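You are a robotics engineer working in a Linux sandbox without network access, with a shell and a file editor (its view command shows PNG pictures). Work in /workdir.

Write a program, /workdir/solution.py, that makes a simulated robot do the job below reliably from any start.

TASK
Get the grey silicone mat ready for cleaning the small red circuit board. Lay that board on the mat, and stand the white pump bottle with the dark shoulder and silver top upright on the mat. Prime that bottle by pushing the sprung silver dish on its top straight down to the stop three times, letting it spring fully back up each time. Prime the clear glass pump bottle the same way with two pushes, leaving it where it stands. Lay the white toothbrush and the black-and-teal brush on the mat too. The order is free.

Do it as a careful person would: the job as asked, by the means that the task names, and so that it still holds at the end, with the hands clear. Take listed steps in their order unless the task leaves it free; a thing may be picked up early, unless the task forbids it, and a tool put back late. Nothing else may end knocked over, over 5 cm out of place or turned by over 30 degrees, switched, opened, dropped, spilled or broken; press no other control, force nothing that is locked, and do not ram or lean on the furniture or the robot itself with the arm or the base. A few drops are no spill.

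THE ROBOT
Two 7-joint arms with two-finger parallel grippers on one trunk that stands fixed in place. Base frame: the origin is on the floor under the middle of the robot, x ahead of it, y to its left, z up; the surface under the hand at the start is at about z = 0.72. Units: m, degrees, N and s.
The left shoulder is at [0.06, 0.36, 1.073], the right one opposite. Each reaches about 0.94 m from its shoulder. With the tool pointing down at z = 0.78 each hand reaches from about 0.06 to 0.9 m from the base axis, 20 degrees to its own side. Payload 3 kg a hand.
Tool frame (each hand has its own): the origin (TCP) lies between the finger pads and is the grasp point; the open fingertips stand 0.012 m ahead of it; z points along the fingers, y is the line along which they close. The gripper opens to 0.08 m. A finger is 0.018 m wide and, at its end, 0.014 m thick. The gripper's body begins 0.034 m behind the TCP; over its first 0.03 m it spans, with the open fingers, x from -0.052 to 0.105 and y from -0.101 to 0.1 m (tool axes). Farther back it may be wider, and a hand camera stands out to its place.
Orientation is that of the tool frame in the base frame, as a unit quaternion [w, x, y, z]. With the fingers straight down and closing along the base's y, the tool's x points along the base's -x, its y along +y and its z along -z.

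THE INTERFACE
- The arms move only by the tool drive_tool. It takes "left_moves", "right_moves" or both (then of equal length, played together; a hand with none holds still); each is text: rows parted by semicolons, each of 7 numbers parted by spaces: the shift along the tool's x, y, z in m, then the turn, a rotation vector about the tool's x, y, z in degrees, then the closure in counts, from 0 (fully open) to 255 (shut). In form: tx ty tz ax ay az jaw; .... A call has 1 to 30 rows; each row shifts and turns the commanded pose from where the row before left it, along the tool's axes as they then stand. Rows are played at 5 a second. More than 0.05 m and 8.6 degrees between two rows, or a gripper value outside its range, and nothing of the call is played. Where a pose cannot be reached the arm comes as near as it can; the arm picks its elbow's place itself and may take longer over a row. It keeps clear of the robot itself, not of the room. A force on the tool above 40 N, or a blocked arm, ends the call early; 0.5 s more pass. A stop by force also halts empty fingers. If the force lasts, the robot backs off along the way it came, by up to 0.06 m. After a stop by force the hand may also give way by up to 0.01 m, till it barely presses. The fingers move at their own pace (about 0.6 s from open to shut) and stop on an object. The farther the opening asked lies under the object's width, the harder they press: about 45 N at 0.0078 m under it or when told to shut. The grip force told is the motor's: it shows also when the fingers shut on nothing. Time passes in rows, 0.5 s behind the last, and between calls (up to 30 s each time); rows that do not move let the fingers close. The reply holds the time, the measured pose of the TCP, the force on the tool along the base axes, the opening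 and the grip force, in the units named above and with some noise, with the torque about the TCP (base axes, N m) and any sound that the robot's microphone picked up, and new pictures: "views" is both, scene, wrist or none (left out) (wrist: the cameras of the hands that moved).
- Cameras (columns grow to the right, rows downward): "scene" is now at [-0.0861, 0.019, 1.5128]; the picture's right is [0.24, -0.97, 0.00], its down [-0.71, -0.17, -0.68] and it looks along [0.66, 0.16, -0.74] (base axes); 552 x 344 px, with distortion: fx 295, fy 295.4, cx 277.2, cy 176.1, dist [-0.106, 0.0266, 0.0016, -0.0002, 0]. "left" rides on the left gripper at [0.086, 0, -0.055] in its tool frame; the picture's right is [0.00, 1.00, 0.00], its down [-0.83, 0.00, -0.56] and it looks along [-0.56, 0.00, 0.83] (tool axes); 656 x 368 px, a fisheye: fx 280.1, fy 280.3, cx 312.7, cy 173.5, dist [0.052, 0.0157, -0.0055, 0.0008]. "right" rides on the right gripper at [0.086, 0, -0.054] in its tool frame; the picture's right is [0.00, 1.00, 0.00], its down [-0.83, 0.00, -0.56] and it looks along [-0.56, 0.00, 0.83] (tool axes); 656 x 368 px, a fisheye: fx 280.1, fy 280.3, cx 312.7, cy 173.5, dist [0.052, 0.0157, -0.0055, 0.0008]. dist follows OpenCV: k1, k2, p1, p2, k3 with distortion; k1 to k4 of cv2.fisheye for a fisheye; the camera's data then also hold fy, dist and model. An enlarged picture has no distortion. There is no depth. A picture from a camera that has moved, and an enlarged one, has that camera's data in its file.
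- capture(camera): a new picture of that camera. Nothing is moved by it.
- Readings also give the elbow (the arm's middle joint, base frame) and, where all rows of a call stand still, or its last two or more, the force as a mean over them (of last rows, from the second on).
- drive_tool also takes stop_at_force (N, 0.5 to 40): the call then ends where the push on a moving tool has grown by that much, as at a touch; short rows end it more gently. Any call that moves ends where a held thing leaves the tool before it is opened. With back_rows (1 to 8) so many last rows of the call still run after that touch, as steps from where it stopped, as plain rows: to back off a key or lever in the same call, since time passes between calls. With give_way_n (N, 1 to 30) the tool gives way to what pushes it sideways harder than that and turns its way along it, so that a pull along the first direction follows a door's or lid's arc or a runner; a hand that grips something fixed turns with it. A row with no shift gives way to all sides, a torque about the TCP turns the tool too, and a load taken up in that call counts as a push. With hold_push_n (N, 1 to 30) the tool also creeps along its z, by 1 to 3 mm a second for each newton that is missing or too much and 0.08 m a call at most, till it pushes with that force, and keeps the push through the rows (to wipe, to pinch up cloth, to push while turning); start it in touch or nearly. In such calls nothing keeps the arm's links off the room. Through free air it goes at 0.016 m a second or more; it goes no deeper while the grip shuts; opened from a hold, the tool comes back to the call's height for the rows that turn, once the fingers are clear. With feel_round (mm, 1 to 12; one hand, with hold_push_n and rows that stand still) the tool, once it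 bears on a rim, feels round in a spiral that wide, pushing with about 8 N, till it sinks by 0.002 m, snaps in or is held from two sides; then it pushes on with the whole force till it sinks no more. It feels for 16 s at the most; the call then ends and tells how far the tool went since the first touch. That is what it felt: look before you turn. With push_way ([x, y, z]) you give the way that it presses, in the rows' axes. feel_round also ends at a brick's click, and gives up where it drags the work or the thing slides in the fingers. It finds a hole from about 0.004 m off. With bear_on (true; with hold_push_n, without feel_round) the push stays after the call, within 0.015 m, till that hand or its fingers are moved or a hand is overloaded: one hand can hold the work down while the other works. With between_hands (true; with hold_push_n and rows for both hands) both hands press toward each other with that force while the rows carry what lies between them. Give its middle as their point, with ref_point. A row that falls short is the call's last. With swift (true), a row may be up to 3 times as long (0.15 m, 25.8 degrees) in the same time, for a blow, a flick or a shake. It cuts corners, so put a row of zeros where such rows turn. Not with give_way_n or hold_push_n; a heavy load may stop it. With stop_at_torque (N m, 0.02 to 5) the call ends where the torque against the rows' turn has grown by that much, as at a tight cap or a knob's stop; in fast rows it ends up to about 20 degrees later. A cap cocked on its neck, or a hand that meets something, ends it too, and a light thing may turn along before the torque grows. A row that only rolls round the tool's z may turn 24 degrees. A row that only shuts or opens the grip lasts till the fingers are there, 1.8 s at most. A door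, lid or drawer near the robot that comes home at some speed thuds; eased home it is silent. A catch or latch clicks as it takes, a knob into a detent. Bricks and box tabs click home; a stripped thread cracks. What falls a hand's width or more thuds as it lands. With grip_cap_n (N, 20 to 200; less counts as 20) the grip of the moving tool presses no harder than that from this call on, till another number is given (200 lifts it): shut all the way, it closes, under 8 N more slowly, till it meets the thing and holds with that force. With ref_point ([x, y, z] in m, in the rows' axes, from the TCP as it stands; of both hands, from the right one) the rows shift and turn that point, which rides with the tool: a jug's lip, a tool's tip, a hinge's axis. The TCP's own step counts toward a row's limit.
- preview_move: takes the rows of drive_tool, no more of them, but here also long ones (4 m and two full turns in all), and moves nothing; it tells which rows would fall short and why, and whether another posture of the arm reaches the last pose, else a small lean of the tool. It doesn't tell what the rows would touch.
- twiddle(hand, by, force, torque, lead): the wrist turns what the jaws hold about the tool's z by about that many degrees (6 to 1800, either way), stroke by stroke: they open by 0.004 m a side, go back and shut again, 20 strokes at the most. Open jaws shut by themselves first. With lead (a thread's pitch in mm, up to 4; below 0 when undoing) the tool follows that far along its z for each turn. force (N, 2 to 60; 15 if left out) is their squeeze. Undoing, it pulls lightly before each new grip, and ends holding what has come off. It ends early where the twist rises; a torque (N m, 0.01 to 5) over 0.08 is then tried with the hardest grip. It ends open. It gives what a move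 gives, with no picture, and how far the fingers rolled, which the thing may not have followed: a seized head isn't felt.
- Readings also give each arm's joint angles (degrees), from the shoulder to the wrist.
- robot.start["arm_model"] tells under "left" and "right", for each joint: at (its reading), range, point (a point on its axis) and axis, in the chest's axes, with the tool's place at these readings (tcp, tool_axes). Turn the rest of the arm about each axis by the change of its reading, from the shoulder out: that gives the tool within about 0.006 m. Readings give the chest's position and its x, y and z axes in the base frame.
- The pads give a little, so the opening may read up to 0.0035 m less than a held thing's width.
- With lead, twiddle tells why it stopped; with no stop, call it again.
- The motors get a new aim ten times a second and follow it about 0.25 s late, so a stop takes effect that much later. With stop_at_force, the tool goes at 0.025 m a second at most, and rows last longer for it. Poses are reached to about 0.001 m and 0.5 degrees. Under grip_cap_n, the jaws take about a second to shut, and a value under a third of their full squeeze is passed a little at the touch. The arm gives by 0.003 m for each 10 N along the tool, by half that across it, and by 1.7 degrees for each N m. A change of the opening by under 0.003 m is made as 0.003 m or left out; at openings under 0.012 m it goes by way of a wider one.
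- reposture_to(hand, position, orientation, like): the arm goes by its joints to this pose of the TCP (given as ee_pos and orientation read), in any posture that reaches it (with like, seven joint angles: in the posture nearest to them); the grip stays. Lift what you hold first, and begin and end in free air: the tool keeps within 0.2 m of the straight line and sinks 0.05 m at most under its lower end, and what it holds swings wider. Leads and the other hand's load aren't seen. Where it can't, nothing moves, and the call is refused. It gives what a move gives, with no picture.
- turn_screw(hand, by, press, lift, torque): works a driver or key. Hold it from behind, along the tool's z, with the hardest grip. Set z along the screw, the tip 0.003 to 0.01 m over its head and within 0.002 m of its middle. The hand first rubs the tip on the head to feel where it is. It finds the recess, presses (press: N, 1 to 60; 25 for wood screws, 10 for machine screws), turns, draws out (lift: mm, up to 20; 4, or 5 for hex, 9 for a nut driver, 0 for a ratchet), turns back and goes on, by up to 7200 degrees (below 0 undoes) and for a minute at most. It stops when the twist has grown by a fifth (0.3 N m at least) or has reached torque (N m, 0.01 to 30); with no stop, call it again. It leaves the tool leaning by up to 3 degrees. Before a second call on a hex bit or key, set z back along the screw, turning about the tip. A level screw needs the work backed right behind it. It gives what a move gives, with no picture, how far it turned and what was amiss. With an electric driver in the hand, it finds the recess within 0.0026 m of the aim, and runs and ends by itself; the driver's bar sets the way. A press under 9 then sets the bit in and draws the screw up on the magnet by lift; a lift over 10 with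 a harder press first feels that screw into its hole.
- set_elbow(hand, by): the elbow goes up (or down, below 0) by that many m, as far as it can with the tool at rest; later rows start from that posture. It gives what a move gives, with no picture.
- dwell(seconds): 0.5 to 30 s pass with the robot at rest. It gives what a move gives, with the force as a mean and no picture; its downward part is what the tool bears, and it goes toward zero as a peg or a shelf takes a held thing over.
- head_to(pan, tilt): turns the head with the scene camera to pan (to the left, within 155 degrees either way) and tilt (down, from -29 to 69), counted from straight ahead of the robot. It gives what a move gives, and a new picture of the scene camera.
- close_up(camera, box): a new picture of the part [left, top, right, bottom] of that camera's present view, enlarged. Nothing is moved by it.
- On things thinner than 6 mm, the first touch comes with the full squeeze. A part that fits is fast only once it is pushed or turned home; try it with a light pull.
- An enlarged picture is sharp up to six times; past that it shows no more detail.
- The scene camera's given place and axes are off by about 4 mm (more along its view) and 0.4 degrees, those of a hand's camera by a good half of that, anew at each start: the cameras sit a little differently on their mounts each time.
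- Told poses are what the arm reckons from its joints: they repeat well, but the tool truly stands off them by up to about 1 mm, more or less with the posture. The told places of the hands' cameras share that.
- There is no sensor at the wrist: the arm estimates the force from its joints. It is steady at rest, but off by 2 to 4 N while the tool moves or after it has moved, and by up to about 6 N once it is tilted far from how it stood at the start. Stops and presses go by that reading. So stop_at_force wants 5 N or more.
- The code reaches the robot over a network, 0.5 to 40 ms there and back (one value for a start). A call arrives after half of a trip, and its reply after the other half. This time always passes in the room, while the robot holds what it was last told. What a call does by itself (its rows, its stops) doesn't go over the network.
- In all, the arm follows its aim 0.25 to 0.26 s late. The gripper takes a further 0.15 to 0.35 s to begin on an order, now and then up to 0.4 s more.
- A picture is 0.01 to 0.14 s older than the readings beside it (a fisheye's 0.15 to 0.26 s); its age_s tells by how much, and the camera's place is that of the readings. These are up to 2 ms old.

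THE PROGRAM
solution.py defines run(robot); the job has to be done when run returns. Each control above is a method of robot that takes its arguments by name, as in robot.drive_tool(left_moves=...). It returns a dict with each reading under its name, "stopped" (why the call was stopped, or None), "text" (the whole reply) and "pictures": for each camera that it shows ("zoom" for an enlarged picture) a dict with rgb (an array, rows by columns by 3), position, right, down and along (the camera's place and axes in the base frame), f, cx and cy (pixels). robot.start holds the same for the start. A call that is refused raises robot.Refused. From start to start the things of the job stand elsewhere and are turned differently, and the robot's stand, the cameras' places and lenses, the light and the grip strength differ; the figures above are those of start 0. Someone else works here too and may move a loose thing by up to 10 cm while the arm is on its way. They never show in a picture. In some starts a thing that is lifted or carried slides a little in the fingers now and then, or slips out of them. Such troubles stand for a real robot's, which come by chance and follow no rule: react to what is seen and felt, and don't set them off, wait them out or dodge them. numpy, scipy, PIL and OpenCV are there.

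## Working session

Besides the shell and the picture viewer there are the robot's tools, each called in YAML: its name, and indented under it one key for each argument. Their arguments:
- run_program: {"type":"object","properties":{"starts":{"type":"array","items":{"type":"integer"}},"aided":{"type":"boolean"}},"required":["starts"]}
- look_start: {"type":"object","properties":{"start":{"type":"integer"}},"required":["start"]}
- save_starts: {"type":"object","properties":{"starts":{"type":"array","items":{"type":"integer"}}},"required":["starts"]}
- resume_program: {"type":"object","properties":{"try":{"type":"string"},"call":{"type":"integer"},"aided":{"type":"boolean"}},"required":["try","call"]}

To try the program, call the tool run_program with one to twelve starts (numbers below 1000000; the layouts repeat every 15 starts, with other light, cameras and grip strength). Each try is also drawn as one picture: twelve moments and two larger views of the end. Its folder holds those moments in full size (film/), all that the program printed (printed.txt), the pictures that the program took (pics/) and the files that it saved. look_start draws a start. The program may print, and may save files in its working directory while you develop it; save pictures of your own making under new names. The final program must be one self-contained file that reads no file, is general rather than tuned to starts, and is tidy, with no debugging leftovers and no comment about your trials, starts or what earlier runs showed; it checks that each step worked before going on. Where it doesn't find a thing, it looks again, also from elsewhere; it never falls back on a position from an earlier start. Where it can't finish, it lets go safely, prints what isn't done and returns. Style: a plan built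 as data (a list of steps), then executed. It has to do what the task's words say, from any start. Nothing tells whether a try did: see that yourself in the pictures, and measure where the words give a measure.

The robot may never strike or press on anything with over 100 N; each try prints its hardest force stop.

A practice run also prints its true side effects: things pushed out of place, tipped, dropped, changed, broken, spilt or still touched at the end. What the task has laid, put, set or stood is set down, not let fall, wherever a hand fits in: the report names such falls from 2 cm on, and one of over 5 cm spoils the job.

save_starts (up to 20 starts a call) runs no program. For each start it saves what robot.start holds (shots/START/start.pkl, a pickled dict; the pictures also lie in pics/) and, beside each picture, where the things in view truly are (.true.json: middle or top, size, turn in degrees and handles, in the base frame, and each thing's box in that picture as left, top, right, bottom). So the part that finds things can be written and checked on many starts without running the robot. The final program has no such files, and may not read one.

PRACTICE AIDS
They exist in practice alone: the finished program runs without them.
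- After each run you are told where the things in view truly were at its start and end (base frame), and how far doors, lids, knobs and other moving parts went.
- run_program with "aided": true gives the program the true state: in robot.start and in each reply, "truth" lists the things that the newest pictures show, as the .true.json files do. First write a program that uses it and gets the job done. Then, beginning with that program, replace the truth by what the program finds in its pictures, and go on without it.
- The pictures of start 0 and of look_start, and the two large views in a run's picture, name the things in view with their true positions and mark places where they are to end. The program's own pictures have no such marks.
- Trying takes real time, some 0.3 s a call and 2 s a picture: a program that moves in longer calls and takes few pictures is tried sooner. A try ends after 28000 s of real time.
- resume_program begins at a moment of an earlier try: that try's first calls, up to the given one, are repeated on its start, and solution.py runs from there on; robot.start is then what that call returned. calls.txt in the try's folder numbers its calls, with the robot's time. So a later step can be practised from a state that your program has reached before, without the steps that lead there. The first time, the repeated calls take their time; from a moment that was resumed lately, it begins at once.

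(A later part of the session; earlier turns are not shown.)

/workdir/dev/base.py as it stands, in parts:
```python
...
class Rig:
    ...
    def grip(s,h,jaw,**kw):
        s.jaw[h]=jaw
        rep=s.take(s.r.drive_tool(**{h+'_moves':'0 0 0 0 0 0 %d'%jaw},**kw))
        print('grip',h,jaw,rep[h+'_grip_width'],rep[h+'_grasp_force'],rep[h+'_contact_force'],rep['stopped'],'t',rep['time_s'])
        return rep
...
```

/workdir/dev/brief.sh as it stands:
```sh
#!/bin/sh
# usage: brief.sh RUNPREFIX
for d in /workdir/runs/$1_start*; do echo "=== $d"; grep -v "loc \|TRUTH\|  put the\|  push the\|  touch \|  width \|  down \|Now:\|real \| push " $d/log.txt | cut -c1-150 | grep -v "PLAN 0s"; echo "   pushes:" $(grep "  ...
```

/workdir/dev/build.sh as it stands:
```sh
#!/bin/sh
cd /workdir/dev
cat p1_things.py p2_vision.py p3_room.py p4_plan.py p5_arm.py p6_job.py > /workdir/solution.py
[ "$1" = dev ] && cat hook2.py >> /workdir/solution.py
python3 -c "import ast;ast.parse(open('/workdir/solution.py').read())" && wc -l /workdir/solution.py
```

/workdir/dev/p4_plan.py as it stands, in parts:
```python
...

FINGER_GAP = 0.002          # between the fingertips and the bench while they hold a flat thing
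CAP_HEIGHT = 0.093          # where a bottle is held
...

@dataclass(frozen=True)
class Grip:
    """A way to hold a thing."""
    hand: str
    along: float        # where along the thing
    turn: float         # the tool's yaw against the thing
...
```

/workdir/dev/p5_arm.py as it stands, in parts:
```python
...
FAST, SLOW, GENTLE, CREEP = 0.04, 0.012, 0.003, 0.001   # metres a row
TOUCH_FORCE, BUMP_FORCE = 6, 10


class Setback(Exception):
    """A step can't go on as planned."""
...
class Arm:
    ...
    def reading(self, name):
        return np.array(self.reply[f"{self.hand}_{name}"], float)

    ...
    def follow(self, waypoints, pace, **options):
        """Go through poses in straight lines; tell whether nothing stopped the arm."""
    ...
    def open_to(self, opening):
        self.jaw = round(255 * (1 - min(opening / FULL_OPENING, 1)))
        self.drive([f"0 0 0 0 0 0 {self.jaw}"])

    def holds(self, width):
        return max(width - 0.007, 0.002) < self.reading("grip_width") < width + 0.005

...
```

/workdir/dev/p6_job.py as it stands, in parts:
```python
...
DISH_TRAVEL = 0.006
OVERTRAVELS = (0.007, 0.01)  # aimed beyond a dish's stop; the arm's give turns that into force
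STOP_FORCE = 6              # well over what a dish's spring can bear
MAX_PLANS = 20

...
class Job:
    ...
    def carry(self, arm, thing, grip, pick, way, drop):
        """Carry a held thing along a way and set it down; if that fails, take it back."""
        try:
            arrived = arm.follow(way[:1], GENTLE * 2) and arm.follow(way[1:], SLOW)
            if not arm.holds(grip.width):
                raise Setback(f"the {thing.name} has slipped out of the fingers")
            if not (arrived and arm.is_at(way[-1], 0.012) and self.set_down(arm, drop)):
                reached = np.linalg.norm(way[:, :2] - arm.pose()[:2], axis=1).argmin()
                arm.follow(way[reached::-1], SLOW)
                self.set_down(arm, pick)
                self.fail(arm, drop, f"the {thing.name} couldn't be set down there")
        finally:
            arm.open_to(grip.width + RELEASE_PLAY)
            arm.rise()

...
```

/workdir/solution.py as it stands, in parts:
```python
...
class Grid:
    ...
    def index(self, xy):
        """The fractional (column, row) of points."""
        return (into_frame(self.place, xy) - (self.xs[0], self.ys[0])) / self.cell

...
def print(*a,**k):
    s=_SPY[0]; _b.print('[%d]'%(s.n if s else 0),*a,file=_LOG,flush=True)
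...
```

run_program:
  starts: [62,65,77,80,53,57]
  aided: true

```text
start 62: the program ran to its end; ended at 337 s after 141 calls; force stops 0; side effects: none; picture: runs/015_start62/film.png
truly, at the start (base frame, m): charger board middle [0.471, -0.075, 0.728], turned 166.0 degrees; silicone work mat middle [0.601, -0.476, 0.722], turned -90.0 degrees; alcohol pump bottle middle [0.709, 0.028, 0.766], turned 16.0 degrees; pump bottle dish middle [0.709, 0.028, 0.835], slid to -0.0 (shut 0.0, open 0.006); glass dispenser dish middle [0.735, -0.235, 0.841], slid to -0.0 (shut 0.0, open 0.006); cleaning toothbrush middle [0.434, 0.219, 0.727], turned 107.0 degrees; detail brush middle [0.556, 0.067, 0.727], turned -143.0 degrees; microscope head arm middle [0.623, -0.536, 0.951], turned to -0.0 degrees (shut -35.0, open 35.0); focus knob middle [0.588, -0.561, 0.993], turned to -0.3 degrees (shut -180.0, open 180.0); microscope boom link middle [0.726, -0.487, 0.95], turned to -0.0 degrees (shut -18.0, open 4.0); ring light lead middle [0.541, -0.544, 0.902]; microscope boom middle [0.811, -0.322, 0.92], turned to 0.0 degrees (shut -4.0, open 18.0); head lock knob middle [0.65, -0.567, 0.994], turned to 0.0 degrees (shut 0.0, open 180.0); video microscope middle [0.471, -0.584, 1.011], slid to -0.0 (shut -0.02, open 0.02); glass dispenser pump cap middle [0.735, -0.235, 0.817], turned -110.0 degrees; video cable middle [0.562, -0.582, 1.161]
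truly, at the end (base frame, m): charger board middle [0.584, -0.186, 0.731], turned 165.0 degrees; silicone work mat middle [0.601, -0.476, 0.722], turned -90.0 degrees; alcohol pump bottle middle [0.492, -0.244, 0.77], turned 17.0 degrees; pump bottle dish middle [0.492, -0.244, 0.838], slid to -0.0 (shut 0.0, open 0.006); glass dispenser dish middle [0.735, -0.234, 0.841], slid to -0.0 (shut 0.0, open 0.006); cleaning toothbrush middle [0.434, -0.261, 0.73], turned 89.0 degrees; detail brush middle [0.565, -0.276, 0.73], turned -151.0 degrees; video cable middle [0.562, -0.582, 1.161]; camera power lead middle [0.51, -0.627, 1.089]; video microscope middle [0.471, -0.584, 1.011], slid to -0.0 (shut -0.02, open 0.02); focus knob middle [0.588, -0.561, 0.993], turned to -0.3 degrees (shut -180.0, open 180.0); zoom ring middle [0.463, -0.579, 0.943], turned to 0.0 degrees (shut 0.0, open 120.0)
truly, parts that move: pump bottle dish slides from 0 (shut) to 6 (open) mm: -0 at the start, -0 to 6 on the way, -0 at the end; glass dispenser dish slides from 0 (shut) to 6 (open) mm: -0 at the start, -0 to 6 on the way, -0 at the end; microscope head arm turns from -35 (shut) to 35 (open) degrees: -0 at the start, -0 to -0 on the way, -0 at the end; focus knob turns from -180 (shut) to 180 (open) degrees: -0.3 at the start, -0.3 to -0.3 on the way, -0.3 at the end; microscope boom link turns from -18 (shut) to 4 (open) degrees: -0 at the start, -0 to -0 on the way, -0 at the end; microscope boom turns from -4 (shut) to 18 (open) degrees: 0 at the start, 0 to 0 on the way, 0 at the end; head lock knob turns from 0 (shut) to 180 (open) degrees: 0 at the start, 0 to 0 on the way, 0 at the end; video microscope slides from -20 (shut) to 20 (open) mm: -0 at the start, -0 to -0 on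 the way, -0 at the end

start 65: the program ran to its end; ended at 359 s after 143 calls; force stops 0; side effects: none; picture: runs/015_start65/film.png
truly, at the start (base frame, m): charger board middle [0.514, -0.08, 0.728], turned 95.0 degrees; silicone work mat middle [0.601, -0.476, 0.722], turned -90.0 degrees; alcohol pump bottle middle [0.696, 0.111, 0.766], turned -81.0 degrees; pump bottle dish middle [0.696, 0.111, 0.835], slid to -0.0 (shut 0.0, open 0.006); glass dispenser dish middle [0.735, -0.235, 0.841], slid to -0.0 (shut 0.0, open 0.006); cleaning toothbrush middle [0.413, 0.254, 0.727], turned -105.0 degrees; detail brush middle [0.554, 0.263, 0.727], turned 151.0 degrees; pump bottle pump cap middle [0.696, 0.111, 0.811], turned -81.0 degrees; air hose middle [0.902, 0.199, 0.986]; video cable middle [0.562, -0.582, 1.161]; focus knob middle [0.588, -0.561, 0.993], turned to -0.3 degrees (shut -180.0, open 180.0); video microscope middle [0.471, -0.584, 1.011], slid to -0.0 (shut -0.02, open 0.02); microscope head arm middle [0.623, -0.536, 0.951], turned to -0.0 degrees (shut -35.0, open 35.0); glass dispenser pump cap middle [0.735, -0.235, 0.817], turned -110.0 degrees; ring light lead middle [0.541, -0.544, 0.902]; microscope boom middle [0.811, -0.322, 0.92], turned to 0.0 degrees (shut -4.0, open 18.0)
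truly, at the end (base frame, m): charger board middle [0.496, -0.196, 0.731], turned 119.0 degrees; silicone work mat middle [0.601, -0.476, 0.722], turned -90.0 degrees; alcohol pump bottle middle [0.523, -0.329, 0.77], turned -127.0 degrees; pump bottle dish middle [0.523, -0.329, 0.838], slid to -0.0 (shut 0.0, open 0.006); glass dispenser dish middle [0.735, -0.234, 0.841], slid to -0.0 (shut 0.0, open 0.006); cleaning toothbrush middle [0.542, -0.25, 0.73], turned -151.0 degrees; detail brush middle [0.427, -0.237, 0.73], turned 90.0 degrees; video cable middle [0.562, -0.582, 1.161]; camera power lead middle [0.51, -0.627, 1.089]; video microscope middle [0.471, -0.584, 1.011], slid to -0.0 (shut -0.02, open 0.02); focus knob middle [0.588, -0.561, 0.993], turned to -0.3 degrees (shut -180.0, open 180.0); zoom ring middle [0.463, -0.579, 0.943], turned to 0.0 degrees (shut 0.0, open 120.0)
truly, parts that move: pump bottle dish slides from 0 (shut) to 6 (open) mm: -0 at the start, -0 to 6 on the way, -0 at the end; glass dispenser dish slides from 0 (shut) to 6 (open) mm: -0 at the start, -0 to 6 on the way, -0 at the end; focus knob turns from -180 (shut) to 180 (open) degrees: -0.3 at the start, -0.3 to -0.3 on the way, -0.3 at the end; video microscope slides from -20 (shut) to 20 (open) mm: -0 at the start, -0 to -0 on the way, -0 at the end; microscope head arm turns from -35 (shut) to 35 (open) degrees: -0 at the start, -0 to -0 on the way, -0 at the end; microscope boom turns from -4 (shut) to 18 (open) degrees: 0 at the start, 0 to 0 on the way, 0 at the end; zoom ring turns from 0 (shut) to 120 (open) degrees: 0 at the start, 0 to 0 on the way, 0 at the end; microscope elbow turns from -40 (shut) to 6 (open) degrees: 0 at the start, 0 to 0 on the way,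 0 at the end

start 77: the program ran to its end; ended at 344 s after 141 calls; force stops 0; side effects: none; picture: runs/015_start77/film.png
truly, at the start (base frame, m): charger board middle [0.471, -0.075, 0.728], turned 166.0 degrees; silicone work mat middle [0.601, -0.476, 0.722], turned -90.0 degrees; alcohol pump bottle middle [0.709, 0.028, 0.766], turned 16.0 degrees; pump bottle dish middle [0.709, 0.028, 0.835], slid to -0.0 (shut 0.0, open 0.006); glass dispenser dish middle [0.735, -0.235, 0.841], slid to -0.0 (shut 0.0, open 0.006); cleaning toothbrush middle [0.434, 0.219, 0.727], turned 107.0 degrees; detail brush middle [0.556, 0.067, 0.727], turned -143.0 degrees; air hose middle [0.902, 0.199, 0.986]; video microscope middle [0.471, -0.584, 1.011], slid to -0.0 (shut -0.02, open 0.02); video cable middle [0.561, -0.582, 1.161]; focus knob middle [0.588, -0.561, 0.993], turned to -0.3 degrees (shut -180.0, open 180.0); zoom ring middle [0.463, -0.579, 0.943], turned to 0.0 degrees (shut 0.0, open 120.0); camera power lead middle [0.509, -0.627, 1.089]; microscope head arm middle [0.623, -0.536, 0.951], turned to -0.0 degrees (shut -35.0, open 35.0); ring light lead middle [0.54, -0.544, 0.902]; pump bottle pump cap middle [0.709, 0.028, 0.811], turned 16.0 degrees
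truly, at the end (base frame, m): charger board middle [0.59, -0.176, 0.731], turned 179.0 degrees; silicone work mat middle [0.601, -0.476, 0.722], turned -90.0 degrees; alcohol pump bottle middle [0.49, -0.244, 0.77], turned 17.0 degrees; pump bottle dish middle [0.49, -0.244, 0.838], slid to -0.0 (shut 0.0, open 0.006); glass dispenser dish middle [0.735, -0.235, 0.841], slid to -0.0 (shut 0.0, open 0.006); cleaning toothbrush middle [0.432, -0.26, 0.73], turned 90.0 degrees; detail brush middle [0.562, -0.275, 0.73], turned -150.0 degrees; video cable middle [0.561, -0.582, 1.161]; camera power lead middle [0.509, -0.627, 1.089]; video microscope middle [0.471, -0.584, 1.011], slid to -0.0 (shut -0.02, open 0.02); focus knob middle [0.588, -0.561, 0.993], turned to -0.3 degrees (shut -180.0, open 180.0); zoom ring middle [0.463, -0.579, 0.943], turned to 0.0 degrees (shut 0.0, open 120.0)
truly, parts that move: pump bottle dish slides from 0 (shut) to 6 (open) mm: -0 at the start, -0 to 6 on the way, -0 at the end; glass dispenser dish slides from 0 (shut) to 6 (open) mm: -0 at the start, -0 to 6 on the way, -0 at the end; video microscope slides from -20 (shut) to 20 (open) mm: -0 at the start, -0 to -0 on the way, -0 at the end; focus knob turns from -180 (shut) to 180 (open) degrees: -0.3 at the start, -0.3 to -0.3 on the way, -0.3 at the end; zoom ring turns from 0 (shut) to 120 (open) degrees: 0 at the start, 0 to 0 on the way, 0 at the end; microscope head arm turns from -35 (shut) to 35 (open) degrees: -0 at the start, -0 to -0 on the way, -0 at the end; voltage knob turns from 0 (shut) to 270 (open) degrees: 0 at the start, 0 to 0 on the way, 0 at the end; microscope boom turns from -4 (shut) to 18 (open) degrees: 0 at the start, 0 to 0 on the way, 0 at the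 end

start 80: the program ran to its end; ended at 373 s after 152 calls; force stops 0; side effects: none; picture: runs/015_start80/film.png
truly, at the start (base frame, m): charger board middle [0.514, -0.08, 0.728], turned 95.0 degrees; silicone work mat middle [0.601, -0.476, 0.722], turned -90.0 degrees; alcohol pump bottle middle [0.696, 0.111, 0.766], turned -81.0 degrees; pump bottle dish middle [0.696, 0.111, 0.835], slid to -0.0 (shut 0.0, open 0.006); glass dispenser dish middle [0.735, -0.235, 0.841], slid to -0.0 (shut 0.0, open 0.006); cleaning toothbrush middle [0.413, 0.254, 0.727], turned -105.0 degrees; detail brush middle [0.554, 0.263, 0.727], turned 151.0 degrees; pump bottle pump cap middle [0.696, 0.111, 0.811], turned -81.0 degrees; video cable middle [0.562, -0.582, 1.161]; air hose middle [0.902, 0.199, 0.986]; lint-free wipe middle [0.706, 0.401, 0.791], its own corners [[0.65, 0.467, 0.791], [0.654, 0.332, 0.791], [0.762, 0.335, 0.791], [0.758, 0.47, 0.791]], 100% lying open; microscope boom link middle [0.726, -0.487, 0.95], turned to -0.0 degrees (shut -18.0, open 4.0); focus knob middle [0.588, -0.561, 0.993], turned to -0.3 degrees (shut -180.0, open 180.0); microscope head arm middle [0.623, -0.536, 0.951], turned to -0.0 degrees (shut -35.0, open 35.0); microscope boom middle [0.811, -0.322, 0.92], turned to 0.0 degrees (shut -4.0, open 18.0); sealed wipe pack middle [0.704, 0.403, 0.774], turned -90.0 degrees
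truly, at the end (base frame, m): charger board middle [0.503, -0.171, 0.731], turned -1.0 degrees; silicone work mat middle [0.601, -0.476, 0.722], turned -90.0 degrees; alcohol pump bottle middle [0.532, -0.321, 0.77], turned -128.0 degrees; pump bottle dish middle [0.532, -0.321, 0.838], slid to -0.0 (shut 0.0, open 0.006); glass dispenser dish middle [0.735, -0.234, 0.841], slid to -0.0 (shut 0.0, open 0.006); cleaning toothbrush middle [0.552, -0.241, 0.73], turned -151.0 degrees; detail brush middle [0.432, -0.228, 0.73], turned 89.0 degrees; video cable middle [0.562, -0.582, 1.161]; camera power lead middle [0.51, -0.627, 1.089]; video microscope middle [0.471, -0.584, 1.011], slid to -0.0 (shut -0.02, open 0.02); focus knob middle [0.588, -0.561, 0.993], turned to -0.3 degrees (shut -180.0, open 180.0); zoom ring middle [0.463, -0.579, 0.943], turned to 0.0 degrees (shut 0.0, open 120.0)
truly, parts that move: pump bottle dish slides from 0 (shut) to 6 (open) mm: -0 at the start, -0 to 6 on the way, -0 at the end; glass dispenser dish slides from 0 (shut) to 6 (open) mm: -0 at the start, -0 to 6 on the way, -0 at the end; microscope boom link turns from -18 (shut) to 4 (open) degrees: -0 at the start, -0 to -0 on the way, -0 at the end; focus knob turns from -180 (shut) to 180 (open) degrees: -0.3 at the start, -0.3 to -0.3 on the way, -0.3 at the end; microscope head arm turns from -35 (shut) to 35 (open) degrees: -0 at the start, -0 to -0 on the way, -0 at the end; microscope boom turns from -4 (shut) to 18 (open) degrees: 0 at the start, 0 to 0 on the way, 0 at the end; voltage knob turns from 0 (shut) to 270 (open) degrees: 0 at the start, 0 to 0 on the way, 0 at the end; video microscope slides from -20 (shut) to 20 (open) mm: -0 at the start, -0 to -0 on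 the way, -0 at the end

start 53: the program ran to its end; ended at 464 s after 186 calls; force stops 0; side effects: none; picture: runs/015_start53/film.png
truly, at the start (base frame, m): charger board middle [0.638, 0.106, 0.728], turned 80.0 degrees; silicone work mat middle [0.651, -0.426, 0.722], turned -90.0 degrees; alcohol pump bottle middle [0.74, 0.099, 0.766], turned -92.0 degrees; pump bottle dish middle [0.74, 0.099, 0.835], slid to -0.0 (shut 0.0, open 0.006); glass dispenser dish middle [0.785, -0.185, 0.841], slid to -0.0 (shut 0.0, open 0.006); cleaning toothbrush middle [0.617, 0.043, 0.727], turned -179.0 degrees; detail brush middle [0.579, 0.403, 0.727], turned 166.0 degrees; microscope head arm middle [0.673, -0.486, 0.951], turned to -0.0 degrees (shut -35.0, open 35.0); focus knob middle [0.638, -0.511, 0.993], turned to -0.3 degrees (shut -180.0, open 180.0); ring light lead middle [0.591, -0.494, 0.902]; microscope boom link middle [0.776, -0.437, 0.95], turned to -0.0 degrees (shut -18.0, open 4.0); head lock knob middle [0.7, -0.517, 0.994], turned to 0.0 degrees (shut 0.0, open 180.0); video microscope middle [0.521, -0.534, 1.011], slid to -0.0 (shut -0.02, open 0.02); zoom ring middle [0.513, -0.529, 0.943], turned to 0.0 degrees (shut 0.0, open 120.0); video cable middle [0.612, -0.532, 1.161]; camera power lead middle [0.56, -0.577, 1.089]
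truly, at the end (base frame, m): charger board middle [0.653, -0.165, 0.731], turned 0.0 degrees; silicone work mat middle [0.651, -0.426, 0.722], turned -90.0 degrees; alcohol pump bottle middle [0.502, -0.214, 0.77], turned -93.0 degrees; pump bottle dish middle [0.502, -0.214, 0.838], slid to -0.0 (shut 0.0, open 0.006); glass dispenser dish middle [0.785, -0.185, 0.841], slid to -0.0 (shut 0.0, open 0.006); cleaning toothbrush middle [0.571, -0.265, 0.73], turned -151.0 degrees; detail brush middle [0.541, -0.145, 0.73], turned 150.0 degrees; video cable middle [0.612, -0.532, 1.161]; camera power lead middle [0.56, -0.577, 1.089]; video microscope middle [0.521, -0.534, 1.011], slid to -0.0 (shut -0.02, open 0.02); zoom ring middle [0.513, -0.529, 0.943], turned to 0.0 degrees (shut 0.0, open 120.0)
truly, parts that move: pump bottle dish slides from 0 (shut) to 6 (open) mm: -0 at the start, -0 to 6 on the way, -0 at the end; glass dispenser dish slides from 0 (shut) to 6 (open) mm: -0 at the start, -0 to 6 on the way, -0 at the end; microscope head arm turns from -35 (shut) to 35 (open) degrees: -0 at the start, -0 to -0 on the way, -0 at the end; focus knob turns from -180 (shut) to 180 (open) degrees: -0.3 at the start, -0.3 to -0.3 on the way, -0.3 at the end; microscope boom link turns from -18 (shut) to 4 (open) degrees: -0 at the start, -0 to -0 on the way, -0 at the end; head lock knob turns from 0 (shut) to 180 (open) degrees: 0 at the start, 0 to 0 on the way, 0 at the end; video microscope slides from -20 (shut) to 20 (open) mm: -0 at the start, -0 to -0 on the way, -0 at the end; zoom ring turns from 0 (shut) to 120 (open) degrees: 0 at the start, 0 to 0 on the way, 0 at the end

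start 57: the program ran to its end; ended at 339 s after 142 calls; force stops 0; side effects: none; picture: runs/015_start57/film.png
truly, at the start (base frame, m): charger board middle [0.279, -0.107, 0.728], turned -101.0 degrees; silicone work mat middle [0.451, -0.526, 0.722], turned -90.0 degrees; alcohol pump bottle middle [0.502, -0.03, 0.766], turned -57.0 degrees; pump bottle dish middle [0.502, -0.03, 0.835], slid to -0.0 (shut 0.0, open 0.006); glass dispenser dish middle [0.585, -0.285, 0.841], slid to -0.0 (shut 0.0, open 0.006); cleaning toothbrush middle [0.361, 0.123, 0.727], turned 78.0 degrees; detail brush middle [0.292, 0.062, 0.727], turned -110.0 degrees; focus knob middle [0.438, -0.611, 0.993], turned to -0.3 degrees (shut -180.0, open 180.0); microscope boom link middle [0.576, -0.537, 0.95], turned to -0.0 degrees (shut -18.0, open 4.0); head lock knob middle [0.5, -0.617, 0.994], turned to 0.0 degrees (shut 0.0, open 180.0); microscope head arm middle [0.473, -0.586, 0.951], turned to -0.0 degrees (shut -35.0, open 35.0); video cable middle [0.412, -0.632, 1.161]; camera power lead middle [0.36, -0.677, 1.089]; video microscope middle [0.321, -0.634, 1.011], slid to -0.0 (shut -0.02, open 0.02); ring light lead middle [0.391, -0.594, 0.902]; microscope boom middle [0.661, -0.372, 0.92], turned to 0.0 degrees (shut -4.0, open 18.0)
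truly, at the end (base frame, m): charger board middle [0.388, -0.297, 0.731], turned -91.0 degrees; silicone work mat middle [0.451, -0.526, 0.722], turned -90.0 degrees; alcohol pump bottle middle [0.466, -0.284, 0.77], turned -57.0 degrees; pump bottle dish middle [0.466, -0.284, 0.838], slid to -0.0 (shut 0.0, open 0.006); glass dispenser dish middle [0.585, -0.284, 0.841], slid to -0.0 (shut 0.0, open 0.006); cleaning toothbrush middle [0.413, -0.232, 0.73], turned 180.0 degrees; detail brush middle [0.288, -0.266, 0.73], turned -90.0 degrees; video cable middle [0.412, -0.632, 1.161]; camera power lead middle [0.36, -0.677, 1.089]; video microscope middle [0.321, -0.634, 1.011], slid to -0.0 (shut -0.02, open 0.02); focus knob middle [0.438, -0.611, 0.993], turned to -0.3 degrees (shut -180.0, open 180.0); head lock knob middle [0.5, -0.617, 0.994], turned to 0.0 degrees (shut 0.0, open 180.0); microscope head arm middle [0.473, -0.586, 0.951], turned to -0.0 degrees (shut -35.0, open 35.0)
truly, parts that move: pump bottle dish slides from 0 (shut) to 6 (open) mm: -0 at the start, -0 to 6 on the way, -0 at the end; glass dispenser dish slides from 0 (shut) to 6 (open) mm: -0 at the start, -0 to 6 on the way, -0 at the end; focus knob turns from -180 (shut) to 180 (open) degrees: -0.3 at the start, -0.3 to -0.3 on the way, -0.3 at the end; microscope boom link turns from -18 (shut) to 4 (open) degrees: -0 at the start, -0 to -0 on the way, -0 at the end; head lock knob turns from 0 (shut) to 180 (open) degrees: 0 at the start, 0 to 0 on the way, 0 at the end; microscope head arm turns from -35 (shut) to 35 (open) degrees: -0 at the start, -0 to -0 on the way, -0 at the end; video microscope slides from -20 (shut) to 20 (open) mm: -0 at the start, -0 to -0 on the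 way, -0 at the end; microscope boom turns from -4 (shut) to 18 (open) degrees: 0 at the start, 0 to 0 on the way, 0 at the end
```

```bash
cd /workdir; dev/brief.sh 015; grep -h " width " runs/015_start*/log.txt | awk '{printf "%s/%s ", $3, $4}'; echo; grep -h -B8 -A2 "Planning anew" runs/015_start53/log.txt runs/015_start80/log.txt | cut -c1-170
```

```text
=== /workdir/runs/015_start53
[7]   PLAN 103s mat [ 0.656 -0.429 -0.417]
[36] Planning anew: the fingers didn't close on the black-and-teal brush.
[42]   PLAN 35s mat [ 0.653 -0.428 -0.417]
[96]       STOPPED stopped in row 6 (right hand): the held thing left the tool; the commanded pose is now the measured one [0.6378, 0.1041, 0.7659] 0.
[98] Planning anew: the red circuit board has slipped out of the fingers.
[103]   PLAN 6s mat [ 0.65  -0.425 -0.75 ]
[186] The mat is ready.
   pushes: 10.6/5.7/T 12.5/5.9/T 19.1/5.4/T 18.0/5.5/T 17.0/5.1/T
   down: -0.4 0.0 0.2 -0.1
=== /workdir/runs/015_start57
[7]   PLAN 101s mat [ 0.456 -0.523 -0.45 ]
[142] The mat is ready.
   pushes: 17.9/5.0/T 16.8/4.9/T 3.1/4.2/F 2.8/4.0/F 20.8/4.6/T
   down: 0.9 0.6 0.3 -0.3
=== /workdir/runs/015_start62
[7]   PLAN 103s mat [ 0.601 -0.477 -0.667]
[141] The mat is ready.
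   pushes: 13.7/6.2/T 12.4/6.2/T 20.8/5.5/T 19.2/5.5/T 20.8/5.5/T
   down: -0.2 0.2 -0.4 0.7
=== /workdir/runs/015_start65
[7]   PLAN 85s mat [ 0.594 -0.478 -0.333]
[143] The mat is ready.
   pushes: 11.9/6.2/T 12.3/6.2/T 15.9/5.3/T 17.9/5.6/T 17.2/5.4/T
   down: -0.5 1.7 0.1 0.2
=== /workdir/runs/015_start77
[7]   PLAN 90s mat [ 0.601 -0.476 -0.25 ]
[141] The mat is ready.
   pushes: 13.1/6.0/T 12.5/6.0/T 4.3/4.6/F 21.6/5.6/T 4.8/5.0/F
   down: -0.5 1.0 0.1 0.8
=== /workdir/runs/015_start80
[7]   PLAN 94s mat [ 0.6   -0.472 -0.5  ]
[95] Planning anew: there is no room to move the red circuit board that way.
[100]   PLAN 1s mat [ 0.6   -0.47  -0.217]
[152] The mat is ready.
   pushes: 12.6/6.0/T 12.8/5.5/T 15.5/5.5/T 17.1/5.1/T 18.5/5.3/T
   down: -0.6 0.3 0.4 0.6
0.0/0.012 0.0103/0.012 0.046/0.046 0.0491/0.05 0.0491/0.05 0.0103/0.012 0.049/0.05 0.011/0.011 0.0103/0.011 0.0457/0.046 0.0101/0.012 0.0101/0.01 0.0454/0.046 0.0693/0.07 0.0104/0.01 0.0104/0.012 0.0454/0.046 0.049/0.05 0.0104/0.012 0.0104/0.01 0.0456/0.046 0.049/0.05 0.0101/0.01 0.0101/0.012 0.045/0.046 0.0486/0.05 
[23]     push 12.5 5.9 0.007 True
[24]       TRUTH glass dispenser dish [0.786, -0.184, 0.835] None -> [0.785, -0.185, 0.841] None None
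[24] Now: put the black-and-teal brush at (0.55, -0.19) with the left hand.
[29]       loc brush 1 31 0.86 [  0.583   0.399 165.   ] err [ 4. -4.] -1
[32]       TRUTH detail brush [0.579, 0.403, 0.727] 166.0 -> [0.595, 0.381, 0.727] 164.0 0
[33]       TRUTH detail brush [0.595, 0.381, 0.727] 164.0 -> [0.633, 0.33, 0.727] 160.0 0
[34]     touch None
[35]     width 0.0 0.012
[36] Planning anew: the fingers didn't close on the black-and-teal brush.
[42]       loc board 3 21 0.51 [ 0.64   0.101 82.   ] err [ 2. -5.] 2
[42]       loc toothbrush 3 21 0.71 [   0.62     0.039 -179.   ] err [ 3. -4.] 0
--
[84]       loc brush 3 21 0.76 [  0.547  -0.149 150.   ] err [ 6. -4.] 0
[84]       loc white 3 21 0.84 [ 0.505 -0.217  0.   ] err [ 4. -3.] 
[84]       loc glass 3 21 0.62 [ 0.787 -0.186  0.   ] err [ 2. -1.] 
[84] Now: put the red circuit board at (0.60, -0.25) with the right hand.
[89]       loc board 1 31 0.85 [ 0.637  0.105 79.   ] err [-1. -1.] -1
[94]     touch None
[95]     width 0.0491 0.05
[96]       STOPPED stopped in row 6 (right hand): the held thing left the tool; the commanded pose is now the measured one [0.6378, 0.1041, 0.7659] 0.0392
[98] Planning anew: the red circuit board has slipped out of the fingers.
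[103]       loc board 3 21 0.59 [ 0.637  0.106 81.   ] err [ 1. -0.] 2
[103]       loc toothbrush 3 21 0.75 [   0.618    0.043 -179.   ] err [ 1. -0.] 0
--
[83]     down 0.00040000000000006697
[90]       loc board 3 21 0.77 [ 0.512 -0.087 96.   ] err [-2. -7.] 1
[90]       loc toothbrush 3 21 0.60 [   0.551   -0.249 -152.   ] err [-1. -8.] -1
[90]       loc brush 3 21 0.80 [ 0.43  -0.236 89.   ] err [-2. -8.] 0
[90]       loc white 3 21 0.76 [ 0.53  -0.329  0.   ] err [-2. -8.] 
[90]       loc glass 3 21 0.58 [ 0.735 -0.242  0.   ] err [ 0. -8.] 
[90] Now: put the red circuit board at (0.50, -0.19) with the left hand.
[95]       loc board 1 31 0.76 [ 0.519 -0.082 96.   ] err [ 5. -2.] 1
[95] Planning anew: there is no room to move the red circuit board that way.
[100]       loc board 3 21 0.79 [ 0.513 -0.078 96.   ] err [-1.  2.] 1
[100]       loc toothbrush 3 21 0.62 [   0.552   -0.238 -151.   ] err [-0.  3.] 0
```

```bash
cd /workdir/dev; cp p6_job.py p6_job_debug.py.txt; python3 - <<'E'
import re
s=open('p6_job.py').read()
s=''.join(l for l in s.splitlines(True) if not re.match(r'\s*print\("    (push|touch|width|down)"',l))
a='''            arrived = arm.follow(way[:1], GENTLE * 2) and arm.follow(way[1:], SLOW)
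            if not arm.holds(grip.width):
                raise Setback(f"the {thing.name} has slipped out of the fingers")
'''
b='''            arrived = arm.follow(way[:1], GENTLE * 2) and arm.follow(way[1:], SLOW)
            if not arm.holds(grip.width):
                arrived = False
                arm.open_to(0)
                if arm.reading("grip_width") < EMPTY_WIDTH:
                    raise Setback(f"the {thing.name} has slipped out of the fingers")
'''
assert a in s; s=s.replace(a,b)
s=s.replace('''OVERTRAVELS = (0.007, 0.01)  # aimed beyond a dish's stop; the arm's give turns that into force
STOP_FORCE = 6              # well over what a dish's spring can bear
''','''OVERTRAVELS = (0.007, 0.01)     # aimed beyond a dish's stop; the arm's give turns that into force
STOP_FORCE = 6                  # well over what a dish's spring can bear
''')
open('p6_job.py','w').write(s)
s=open('p5_arm.py').read()
s=s.replace('''TOUCH_FORCE, BUMP_FORCE = 6, 10
''','''TOUCH_FORCE, BUMP_FORCE = 6, 10
EMPTY_WIDTH = 0.002                                     # shut fingers that read less hold nothing
''').replace('max(width - 0.007, 0.002) <','max(width - 0.007, EMPTY_WIDTH) <')
open('p5_arm.py','w').write(s)
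s=open('p4_plan.py').read()
a=s[s.index('FINGER_GAP = '):s.index('\n\n\n@dataclass(frozen=True)\nclass Grip')]
b='''FINGER_GAP = 0.002                  # between the bench and fingertips that hold a flat thing
CAP_HEIGHT = 0.093                  # where a bottle is held
CARRY_CLEARANCE = 0.015
GRIP_PLAYS = {0.026: 0, 0.016: 7}   # how much wider than a thing the jaws may open, and the cost
RELEASE_PLAY = 0.014                # how much wider they open to let go of it'''
s=s.replace(a,b)
open('p4_plan.py','w').write(s)
E
./build.sh; cd ..; awk 'length>100{print FILENAME": "FNR": "length}' solution.py; grep -n "print(\|open(\|truth\|import " solution.py; python3 -m pyflakes solution.py 2>&1 | head; python3 - <<'E'
import ast,re
src=open('/workdir/solution.py').read(); t=ast.parse(src)
names=set()
for n in ast.walk(t):
    if isinstance(n,(ast.FunctionDef,ast.ClassDef)): names.add(n.name)
for n in t.body:
    if isinstance(n,ast.Assign):
        for x in ast.walk(n.targets[0]):
            if isinstance(x,ast.Name): names.add(x.id)
print('used once:',[n for n in names if len(re.findall(r'\b'+n+r'\b',src))<2])
E
sed -n '/# ---- moving things/,/# ---- the whole/p' solution.py
```

```text
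1224 /workdir/solution.py
13:from dataclasses import dataclass, replace
14:from functools import cache
15:from itertools import product
17:import cv2
18:import numpy as np
19:from scipy.ndimage import maximum_filter1d
20:from scipy.spatial.transform import Rotation
210:def footprint(thing, places):
482:        base = footprint(thing, place)
574:        return inside_mat(self.mat, footprint(thing, place)).min() > 0.004
585:                covered = self.grid.hull(footprint(thing, place))
602:        return self.crowding(at_height(footprint(thing, places),
723:    load = at_height(footprint(put.thing, put.grip.squared(put.place)),
777:        covered = footprint(thing, places)
1192:            print(f"Now: {step}.")
1212:                print(f"Planning anew: {setback}.")
1222:        print(f"Stopping: {setback}.")
1224:    print("Not done: " + "; ".join(left) + "." if left else "The mat is ready.")
python3.13: No module named pyflakes
used once: []
    # ---- moving things

    def put(self, step):
        thing, grip, mat = step.thing, step.grip, self.bench.mat
        yaw = step.ends(mat)[0][3]
        step = replace(step, place=self.sight(thing, step.place, grip.hand, yaw, grip.tilt))
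        arm, relief = self.arms[grip.hand], self.relief(thing)
        pick, drop = step.ends(mat)
        crowding = (relief.crowding(from_tool(pick[None], hand_points(grip.opening))),
                    relief.crowding(from_tool(drop[None], hand_points(grip.width + RELEASE_PLAY))),
                    relief.standing(thing, step.goal[None]))
        if np.isinf(crowding).any():
            self.fail(arm, pick, f"there is no room to move the {thing.name} that way")
        way = carry_route(step, relief)[1]
        if not arm.can_reach([hovering(pick), pick, *way[::2], drop, hovering(drop)]):
            self.failures.append((arm.hand, drop))
            self.fail(arm, pick, f"the way of the {thing.name} is out of reach")
        self.grasp(arm, thing, grip, pick)
        self.carry(arm, thing, grip, pick, way, drop)
        self.bench.places[thing] = step.goal
        self.survey()
        if thing not in self.bench.places:
            raise Setback(f"the {thing.name} isn't seen where it was put")

    def grasp(self, arm, thing, grip, pick):
        arm.open_to(grip.opening)
        arm.move([hovering(pick), raised(pick, 0.06)], FAST / 2)
        touch = arm.touch_down(pick, 0)
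        if touch is not None:
            if touch > MAT_THICKNESS:
                self.fail(arm, pick, f"the fingers didn't get down beside the {thing.name}")
            arm.follow([raised(arm.pose(), FINGER_GAP)], GENTLE)
        arm.open_to(0)
        if not arm.holds(grip.width):
            arm.open_to(grip.opening)
            self.fail(arm, pick, f"the fingers didn't close on the {thing.name}")

    def carry(self, arm, thing, grip, pick, way, drop):
        """Carry a held thing along a way and set it down; if that fails, take it back."""
        try:
            arrived = arm.follow(way[:1], GENTLE * 2) and arm.follow(way[1:], SLOW)
            if not arm.holds(grip.width):
                arrived = False
                arm.open_to(0)
                if arm.reading("grip_width") < EMPTY_WIDTH:
                    raise Setback(f"the {thing.name} has slipped out of the fingers")
            if not (arrived and arm.is_at(way[-1], 0.012) and self.set_down(arm, drop)):
                reached = np.linalg.norm(way[:, :2] - arm.pose()[:2], axis=1).argmin()
                arm.follow(way[reached::-1], SLOW)
                self.set_down(arm, pick)
                self.fail(arm, drop, f"the {thing.name} couldn't be set down there")
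        finally:
            arm.open_to(grip.width + RELEASE_PLAY)
            arm.rise()

    @staticmethod
    def set_down(arm, pose):
        """Lower a held thing till the bench bears it; tell whether that is at the right height."""
        for _ in range(2):
            touch = arm.touch_down(pose, 0.01)
            if touch is None or touch < 0.006:
                return True
        return touch < 0.012

    # ---- the whole
```

run_program:
  starts: [100,101,102,103,104,105,106,107,108,109,110,111]
  aided: false

```text
start 100: the program ran to its end; ended at 496 s after 193 calls; force stops 0; side effects: none; picture: runs/016_start100/film.png
truly, at the start (base frame, m): charger board middle [0.575, 0.093, 0.728], turned 51.0 degrees; silicone work mat middle [0.651, -0.426, 0.722], turned -90.0 degrees; alcohol pump bottle middle [0.756, 0.144, 0.766], turned -11.0 degrees; pump bottle dish middle [0.756, 0.144, 0.835], slid to -0.0 (shut 0.0, open 0.006); glass dispenser dish middle [0.785, -0.185, 0.841], slid to -0.0 (shut 0.0, open 0.006); cleaning toothbrush middle [0.519, 0.267, 0.727], turned 161.0 degrees; detail brush middle [0.617, 0.41, 0.727], turned -46.0 degrees; pump bottle pump cap middle [0.756, 0.144, 0.811], turned -11.0 degrees; video microscope middle [0.521, -0.534, 1.011], slid to -0.0 (shut -0.02, open 0.02); focus knob middle [0.638, -0.511, 0.993], turned to -0.3 degrees (shut -180.0, open 180.0); video cable middle [0.611, -0.532, 1.161]; ring light lead middle [0.59, -0.494, 0.902]; zoom ring middle [0.513, -0.529, 0.943], turned to 0.0 degrees (shut 0.0, open 120.0); microscope head arm middle [0.673, -0.486, 0.951], turned to -0.0 degrees (shut -35.0, open 35.0); glass dispenser pump cap middle [0.785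, -0.185, 0.817], turned -110.0 degrees; solder wire middle [0.65, -0.237, 0.725]
truly, at the end (base frame, m): charger board middle [0.58, -0.244, 0.731], turned 29.0 degrees; silicone work mat middle [0.651, -0.426, 0.722], turned -90.0 degrees; alcohol pump bottle middle [0.539, -0.175, 0.77], turned -12.0 degrees; pump bottle dish middle [0.539, -0.175, 0.838], slid to -0.0 (shut 0.0, open 0.006); glass dispenser dish middle [0.785, -0.185, 0.841], slid to -0.0 (shut 0.0, open 0.006); cleaning toothbrush middle [0.48, -0.204, 0.73], turned 90.0 degrees; detail brush middle [0.62, -0.156, 0.73], turned -45.0 degrees; video cable middle [0.611, -0.532, 1.161]; camera power lead middle [0.559, -0.577, 1.089]; video microscope middle [0.521, -0.534, 1.011], slid to -0.0 (shut -0.02, open 0.02); zoom ring middle [0.513, -0.529, 0.943], turned to 0.0 degrees (shut 0.0, open 120.0)
truly, parts that move: pump bottle dish slides from 0 (shut) to 6 (open) mm: -0 at the start, -0 to 6 on the way, -0 at the end; glass dispenser dish slides from 0 (shut) to 6 (open) mm: -0 at the start, -0 to 6 on the way, -0 at the end; video microscope slides from -20 (shut) to 20 (open) mm: -0 at the start, -0 to -0 on the way, -0 at the end; focus knob turns from -180 (shut) to 180 (open) degrees: -0.3 at the start, -0.3 to -0.3 on the way, -0.3 at the end; zoom ring turns from 0 (shut) to 120 (open) degrees: 0 at the start, 0 to 0 on the way, 0 at the end; microscope head arm turns from -35 (shut) to 35 (open) degrees: -0 at the start, -0 to -0 on the way, -0 at the end; microscope boom turns from -4 (shut) to 18 (open) degrees: 0 at the start, 0 to 0 on the way, 0 at the end; microscope elbow turns from -40 (shut) to 6 (open) degrees: 0 at the start, 0 to 0 on the way, 0 at the end
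Now: push the dish of the glass pump bottle 2 time(s) with the right hand.
Now: put the white toothbrush at (0.48, -0.23) with the left hand.
Planning anew: the white toothbrush has slipped out of the fingers.
Now: put the white toothbrush at (0.48, -0.20) with the left hand.
Now: put the red circuit board at (0.58, -0.24) with the right hand.
Planning anew: the red circuit board has slipped out of the fingers.
Now: put the red circuit board at (0.58, -0.24) with the right hand.
Now: put the black-and-teal brush at (0.62, -0.15) with the left hand.
Now: put the white pump bottle at (0.54, -0.17) with the left hand.
Now: push the dish of the white pump bottle 3 time(s) with the left hand.
The mat is ready.

start 101: the program ran to its end; ended at 338 s after 141 calls; force stops 0; side effects: none; picture: runs/016_start101/film.png
truly, at the start (base frame, m): charger board middle [0.526, 0.033, 0.728], turned 170.0 degrees; silicone work mat middle [0.651, -0.426, 0.722], turned -90.0 degrees; alcohol pump bottle middle [0.748, 0.143, 0.766], turned 170.0 degrees; pump bottle dish middle [0.748, 0.143, 0.835], slid to -0.0 (shut 0.0, open 0.006); glass dispenser dish middle [0.785, -0.185, 0.841], slid to -0.0 (shut 0.0, open 0.006); cleaning toothbrush middle [0.545, 0.277, 0.727], turned -88.0 degrees; detail brush middle [0.642, 0.331, 0.727], turned 161.0 degrees; focus knob middle [0.638, -0.511, 0.993], turned to -0.3 degrees (shut -180.0, open 180.0); microscope head arm middle [0.673, -0.486, 0.951], turned to -0.0 degrees (shut -35.0, open 35.0); video microscope middle [0.521, -0.534, 1.011], slid to -0.0 (shut -0.02, open 0.02); ring light lead middle [0.59, -0.494, 0.902]; head lock knob middle [0.7, -0.517, 0.994], turned to 0.0 degrees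 (shut 0.0, open 180.0); video cable middle [0.611, -0.532, 1.161]; microscope boom link middle [0.775, -0.437, 0.95], turned to -0.0 degrees (shut -18.0, open 4.0); zoom ring middle [0.513, -0.529, 0.943], turned to 0.0 degrees (shut 0.0, open 120.0); camera power lead middle [0.559, -0.577, 1.089]
truly, at the end (base frame, m): charger board middle [0.598, -0.236, 0.731], turned 180.0 degrees; silicone work mat middle [0.651, -0.426, 0.722], turned -90.0 degrees; alcohol pump bottle middle [0.62, -0.136, 0.77], turned 170.0 degrees; pump bottle dish middle [0.62, -0.136, 0.838], slid to -0.0 (shut 0.0, open 0.006); glass dispenser dish middle [0.785, -0.185, 0.841], slid to -0.0 (shut 0.0, open 0.006); cleaning toothbrush middle [0.481, -0.251, 0.73], turned -91.0 degrees; detail brush middle [0.512, -0.163, 0.73], turned 120.0 degrees; video cable middle [0.611, -0.532, 1.161]; camera power lead middle [0.559, -0.577, 1.089]; video microscope middle [0.521, -0.534, 1.011], slid to -0.0 (shut -0.02, open 0.02); zoom ring middle [0.513, -0.529, 0.943], turned to 0.0 degrees (shut 0.0, open 120.0)
truly, parts that move: pump bottle dish slides from 0 (shut) to 6 (open) mm: -0 at the start, -0 to 6 on the way, -0 at the end; glass dispenser dish slides from 0 (shut) to 6 (open) mm: -0 at the start, -0 to 6 on the way, -0 at the end; focus knob turns from -180 (shut) to 180 (open) degrees: -0.3 at the start, -0.3 to -0.3 on the way, -0.3 at the end; microscope head arm turns from -35 (shut) to 35 (open) degrees: -0 at the start, -0 to -0 on the way, -0 at the end; video microscope slides from -20 (shut) to 20 (open) mm: -0 at the start, -0 to -0 on the way, -0 at the end; head lock knob turns from 0 (shut) to 180 (open) degrees: 0 at the start, 0 to 0 on the way, 0 at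 the end; microscope boom link turns from -18 (shut) to 4 (open) degrees: -0 at the start, -0 to -0 on the way, -0 at the end; zoom ring turns from 0 (shut) to 120 (open) degrees: 0 at the start, 0 to 0 on the way, 0 at the end
Now: push the dish of the glass pump bottle 2 time(s) with the right hand.
Now: put the red circuit board at (0.60, -0.24) with the right hand.
Now: put the white toothbrush at (0.48, -0.26) with the left hand.
Now: put the white pump bottle at (0.62, -0.14) with the left hand.
Now: put the black-and-teal brush at (0.51, -0.17) with the left hand.
Now: push the dish of the white pump bottle 3 time(s) with the left hand.
The mat is ready.

start 102: the program ran to its end; ended at 328 s after 140 calls; force stops 0; side effects: none; picture: runs/016_start102/film.png
truly, at the start (base frame, m): charger board middle [0.279, -0.107, 0.728], turned -101.0 degrees; silicone work mat middle [0.451, -0.526, 0.722], turned -90.0 degrees; alcohol pump bottle middle [0.502, -0.03, 0.766], turned -57.0 degrees; pump bottle dish middle [0.502, -0.03, 0.835], slid to -0.0 (shut 0.0, open 0.006); glass dispenser dish middle [0.585, -0.285, 0.841], slid to -0.0 (shut 0.0, open 0.006); cleaning toothbrush middle [0.361, 0.123, 0.727], turned 78.0 degrees; detail brush middle [0.292, 0.062, 0.727], turned -110.0 degrees; microscope boom link middle [0.576, -0.537, 0.95], turned to -0.0 degrees (shut -18.0, open 4.0); microscope head arm middle [0.473, -0.586, 0.951], turned to -0.0 degrees (shut -35.0, open 35.0); head lock knob middle [0.5, -0.617, 0.994], turned to 0.0 degrees (shut 0.0, open 180.0); focus knob middle [0.438, -0.611, 0.993], turned to -0.3 degrees (shut -180.0, open 180.0); microscope boom middle [0.661, -0.372, 0.92], turned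 to 0.0 degrees (shut -4.0, open 18.0); video cable middle [0.412, -0.632, 1.161]; ring light lead middle [0.391, -0.594, 0.902]; pump bottle pump cap middle [0.502, -0.03, 0.811], turned -57.0 degrees; video microscope middle [0.321, -0.634, 1.011], slid to -0.0 (shut -0.02, open 0.02)
truly, at the end (base frame, m): charger board middle [0.37, -0.313, 0.731], turned -90.0 degrees; silicone work mat middle [0.451, -0.526, 0.722], turned -90.0 degrees; alcohol pump bottle middle [0.45, -0.232, 0.77], turned -57.0 degrees; pump bottle dish middle [0.45, -0.232, 0.838], slid to -0.0 (shut 0.0, open 0.006); glass dispenser dish middle [0.585, -0.285, 0.841], slid to -0.0 (shut 0.0, open 0.006); cleaning toothbrush middle [0.285, -0.318, 0.73], turned 89.0 degrees; detail brush middle [0.344, -0.21, 0.73], turned -1.0 degrees; video cable middle [0.412, -0.632, 1.161]; camera power lead middle [0.36, -0.677, 1.089]; video microscope middle [0.321, -0.634, 1.011], slid to -0.0 (shut -0.02, open 0.02); focus knob middle [0.438, -0.611, 0.993], turned to -0.3 degrees (shut -180.0, open 180.0); head lock knob middle [0.5, -0.617, 0.994], turned to 0.0 degrees (shut 0.0, open 180.0); microscope head arm middle [0.473, -0.586, 0.951], turned to -0.0 degrees (shut -35.0, open 35.0)
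truly, parts that move: pump bottle dish slides from 0 (shut) to 6 (open) mm: -0 at the start, -0 to 6 on the way, -0 at the end; glass dispenser dish slides from 0 (shut) to 6 (open) mm: -0 at the start, -0 to 6 on the way, -0 at the end; microscope boom link turns from -18 (shut) to 4 (open) degrees: -0 at the start, -0 to -0 on the way, -0 at the end; microscope head arm turns from -35 (shut) to 35 (open) degrees: -0 at the start, -0 to -0 on the way, -0 at the end; head lock knob turns from 0 (shut) to 180 (open) degrees: 0 at the start, 0 to 0 on the way, 0 at the end; focus knob turns from -180 (shut) to 180 (open) degrees: -0.3 at the start, -0.3 to -0.3 on the way, -0.3 at the end; microscope boom turns from -4 (shut) to 18 (open) degrees: 0 at the start, 0 to 0 on the way, 0 at the end; video microscope slides from -20 (shut) to 20 (open) mm: -0 at the start, -0 to -0 on the way, -0 at the end
Now: push the dish of the glass pump bottle 2 time(s) with the right hand.
Now: put the red circuit board at (0.37, -0.31) with the left hand.
Now: put the white pump bottle at (0.45, -0.23) with the left hand.
Now: put the white toothbrush at (0.28, -0.35) with the left hand.
Planning anew: the white toothbrush has slipped out of the fingers.
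Now: put the black-and-teal brush at (0.34, -0.21) with the left hand.
Now: push the dish of the white pump bottle 3 time(s) with the left hand.
The mat is ready.

start 103: the program ran to its end; ended at 358 s after 145 calls; force stops 0; side effects: none; picture: runs/016_start103/film.png
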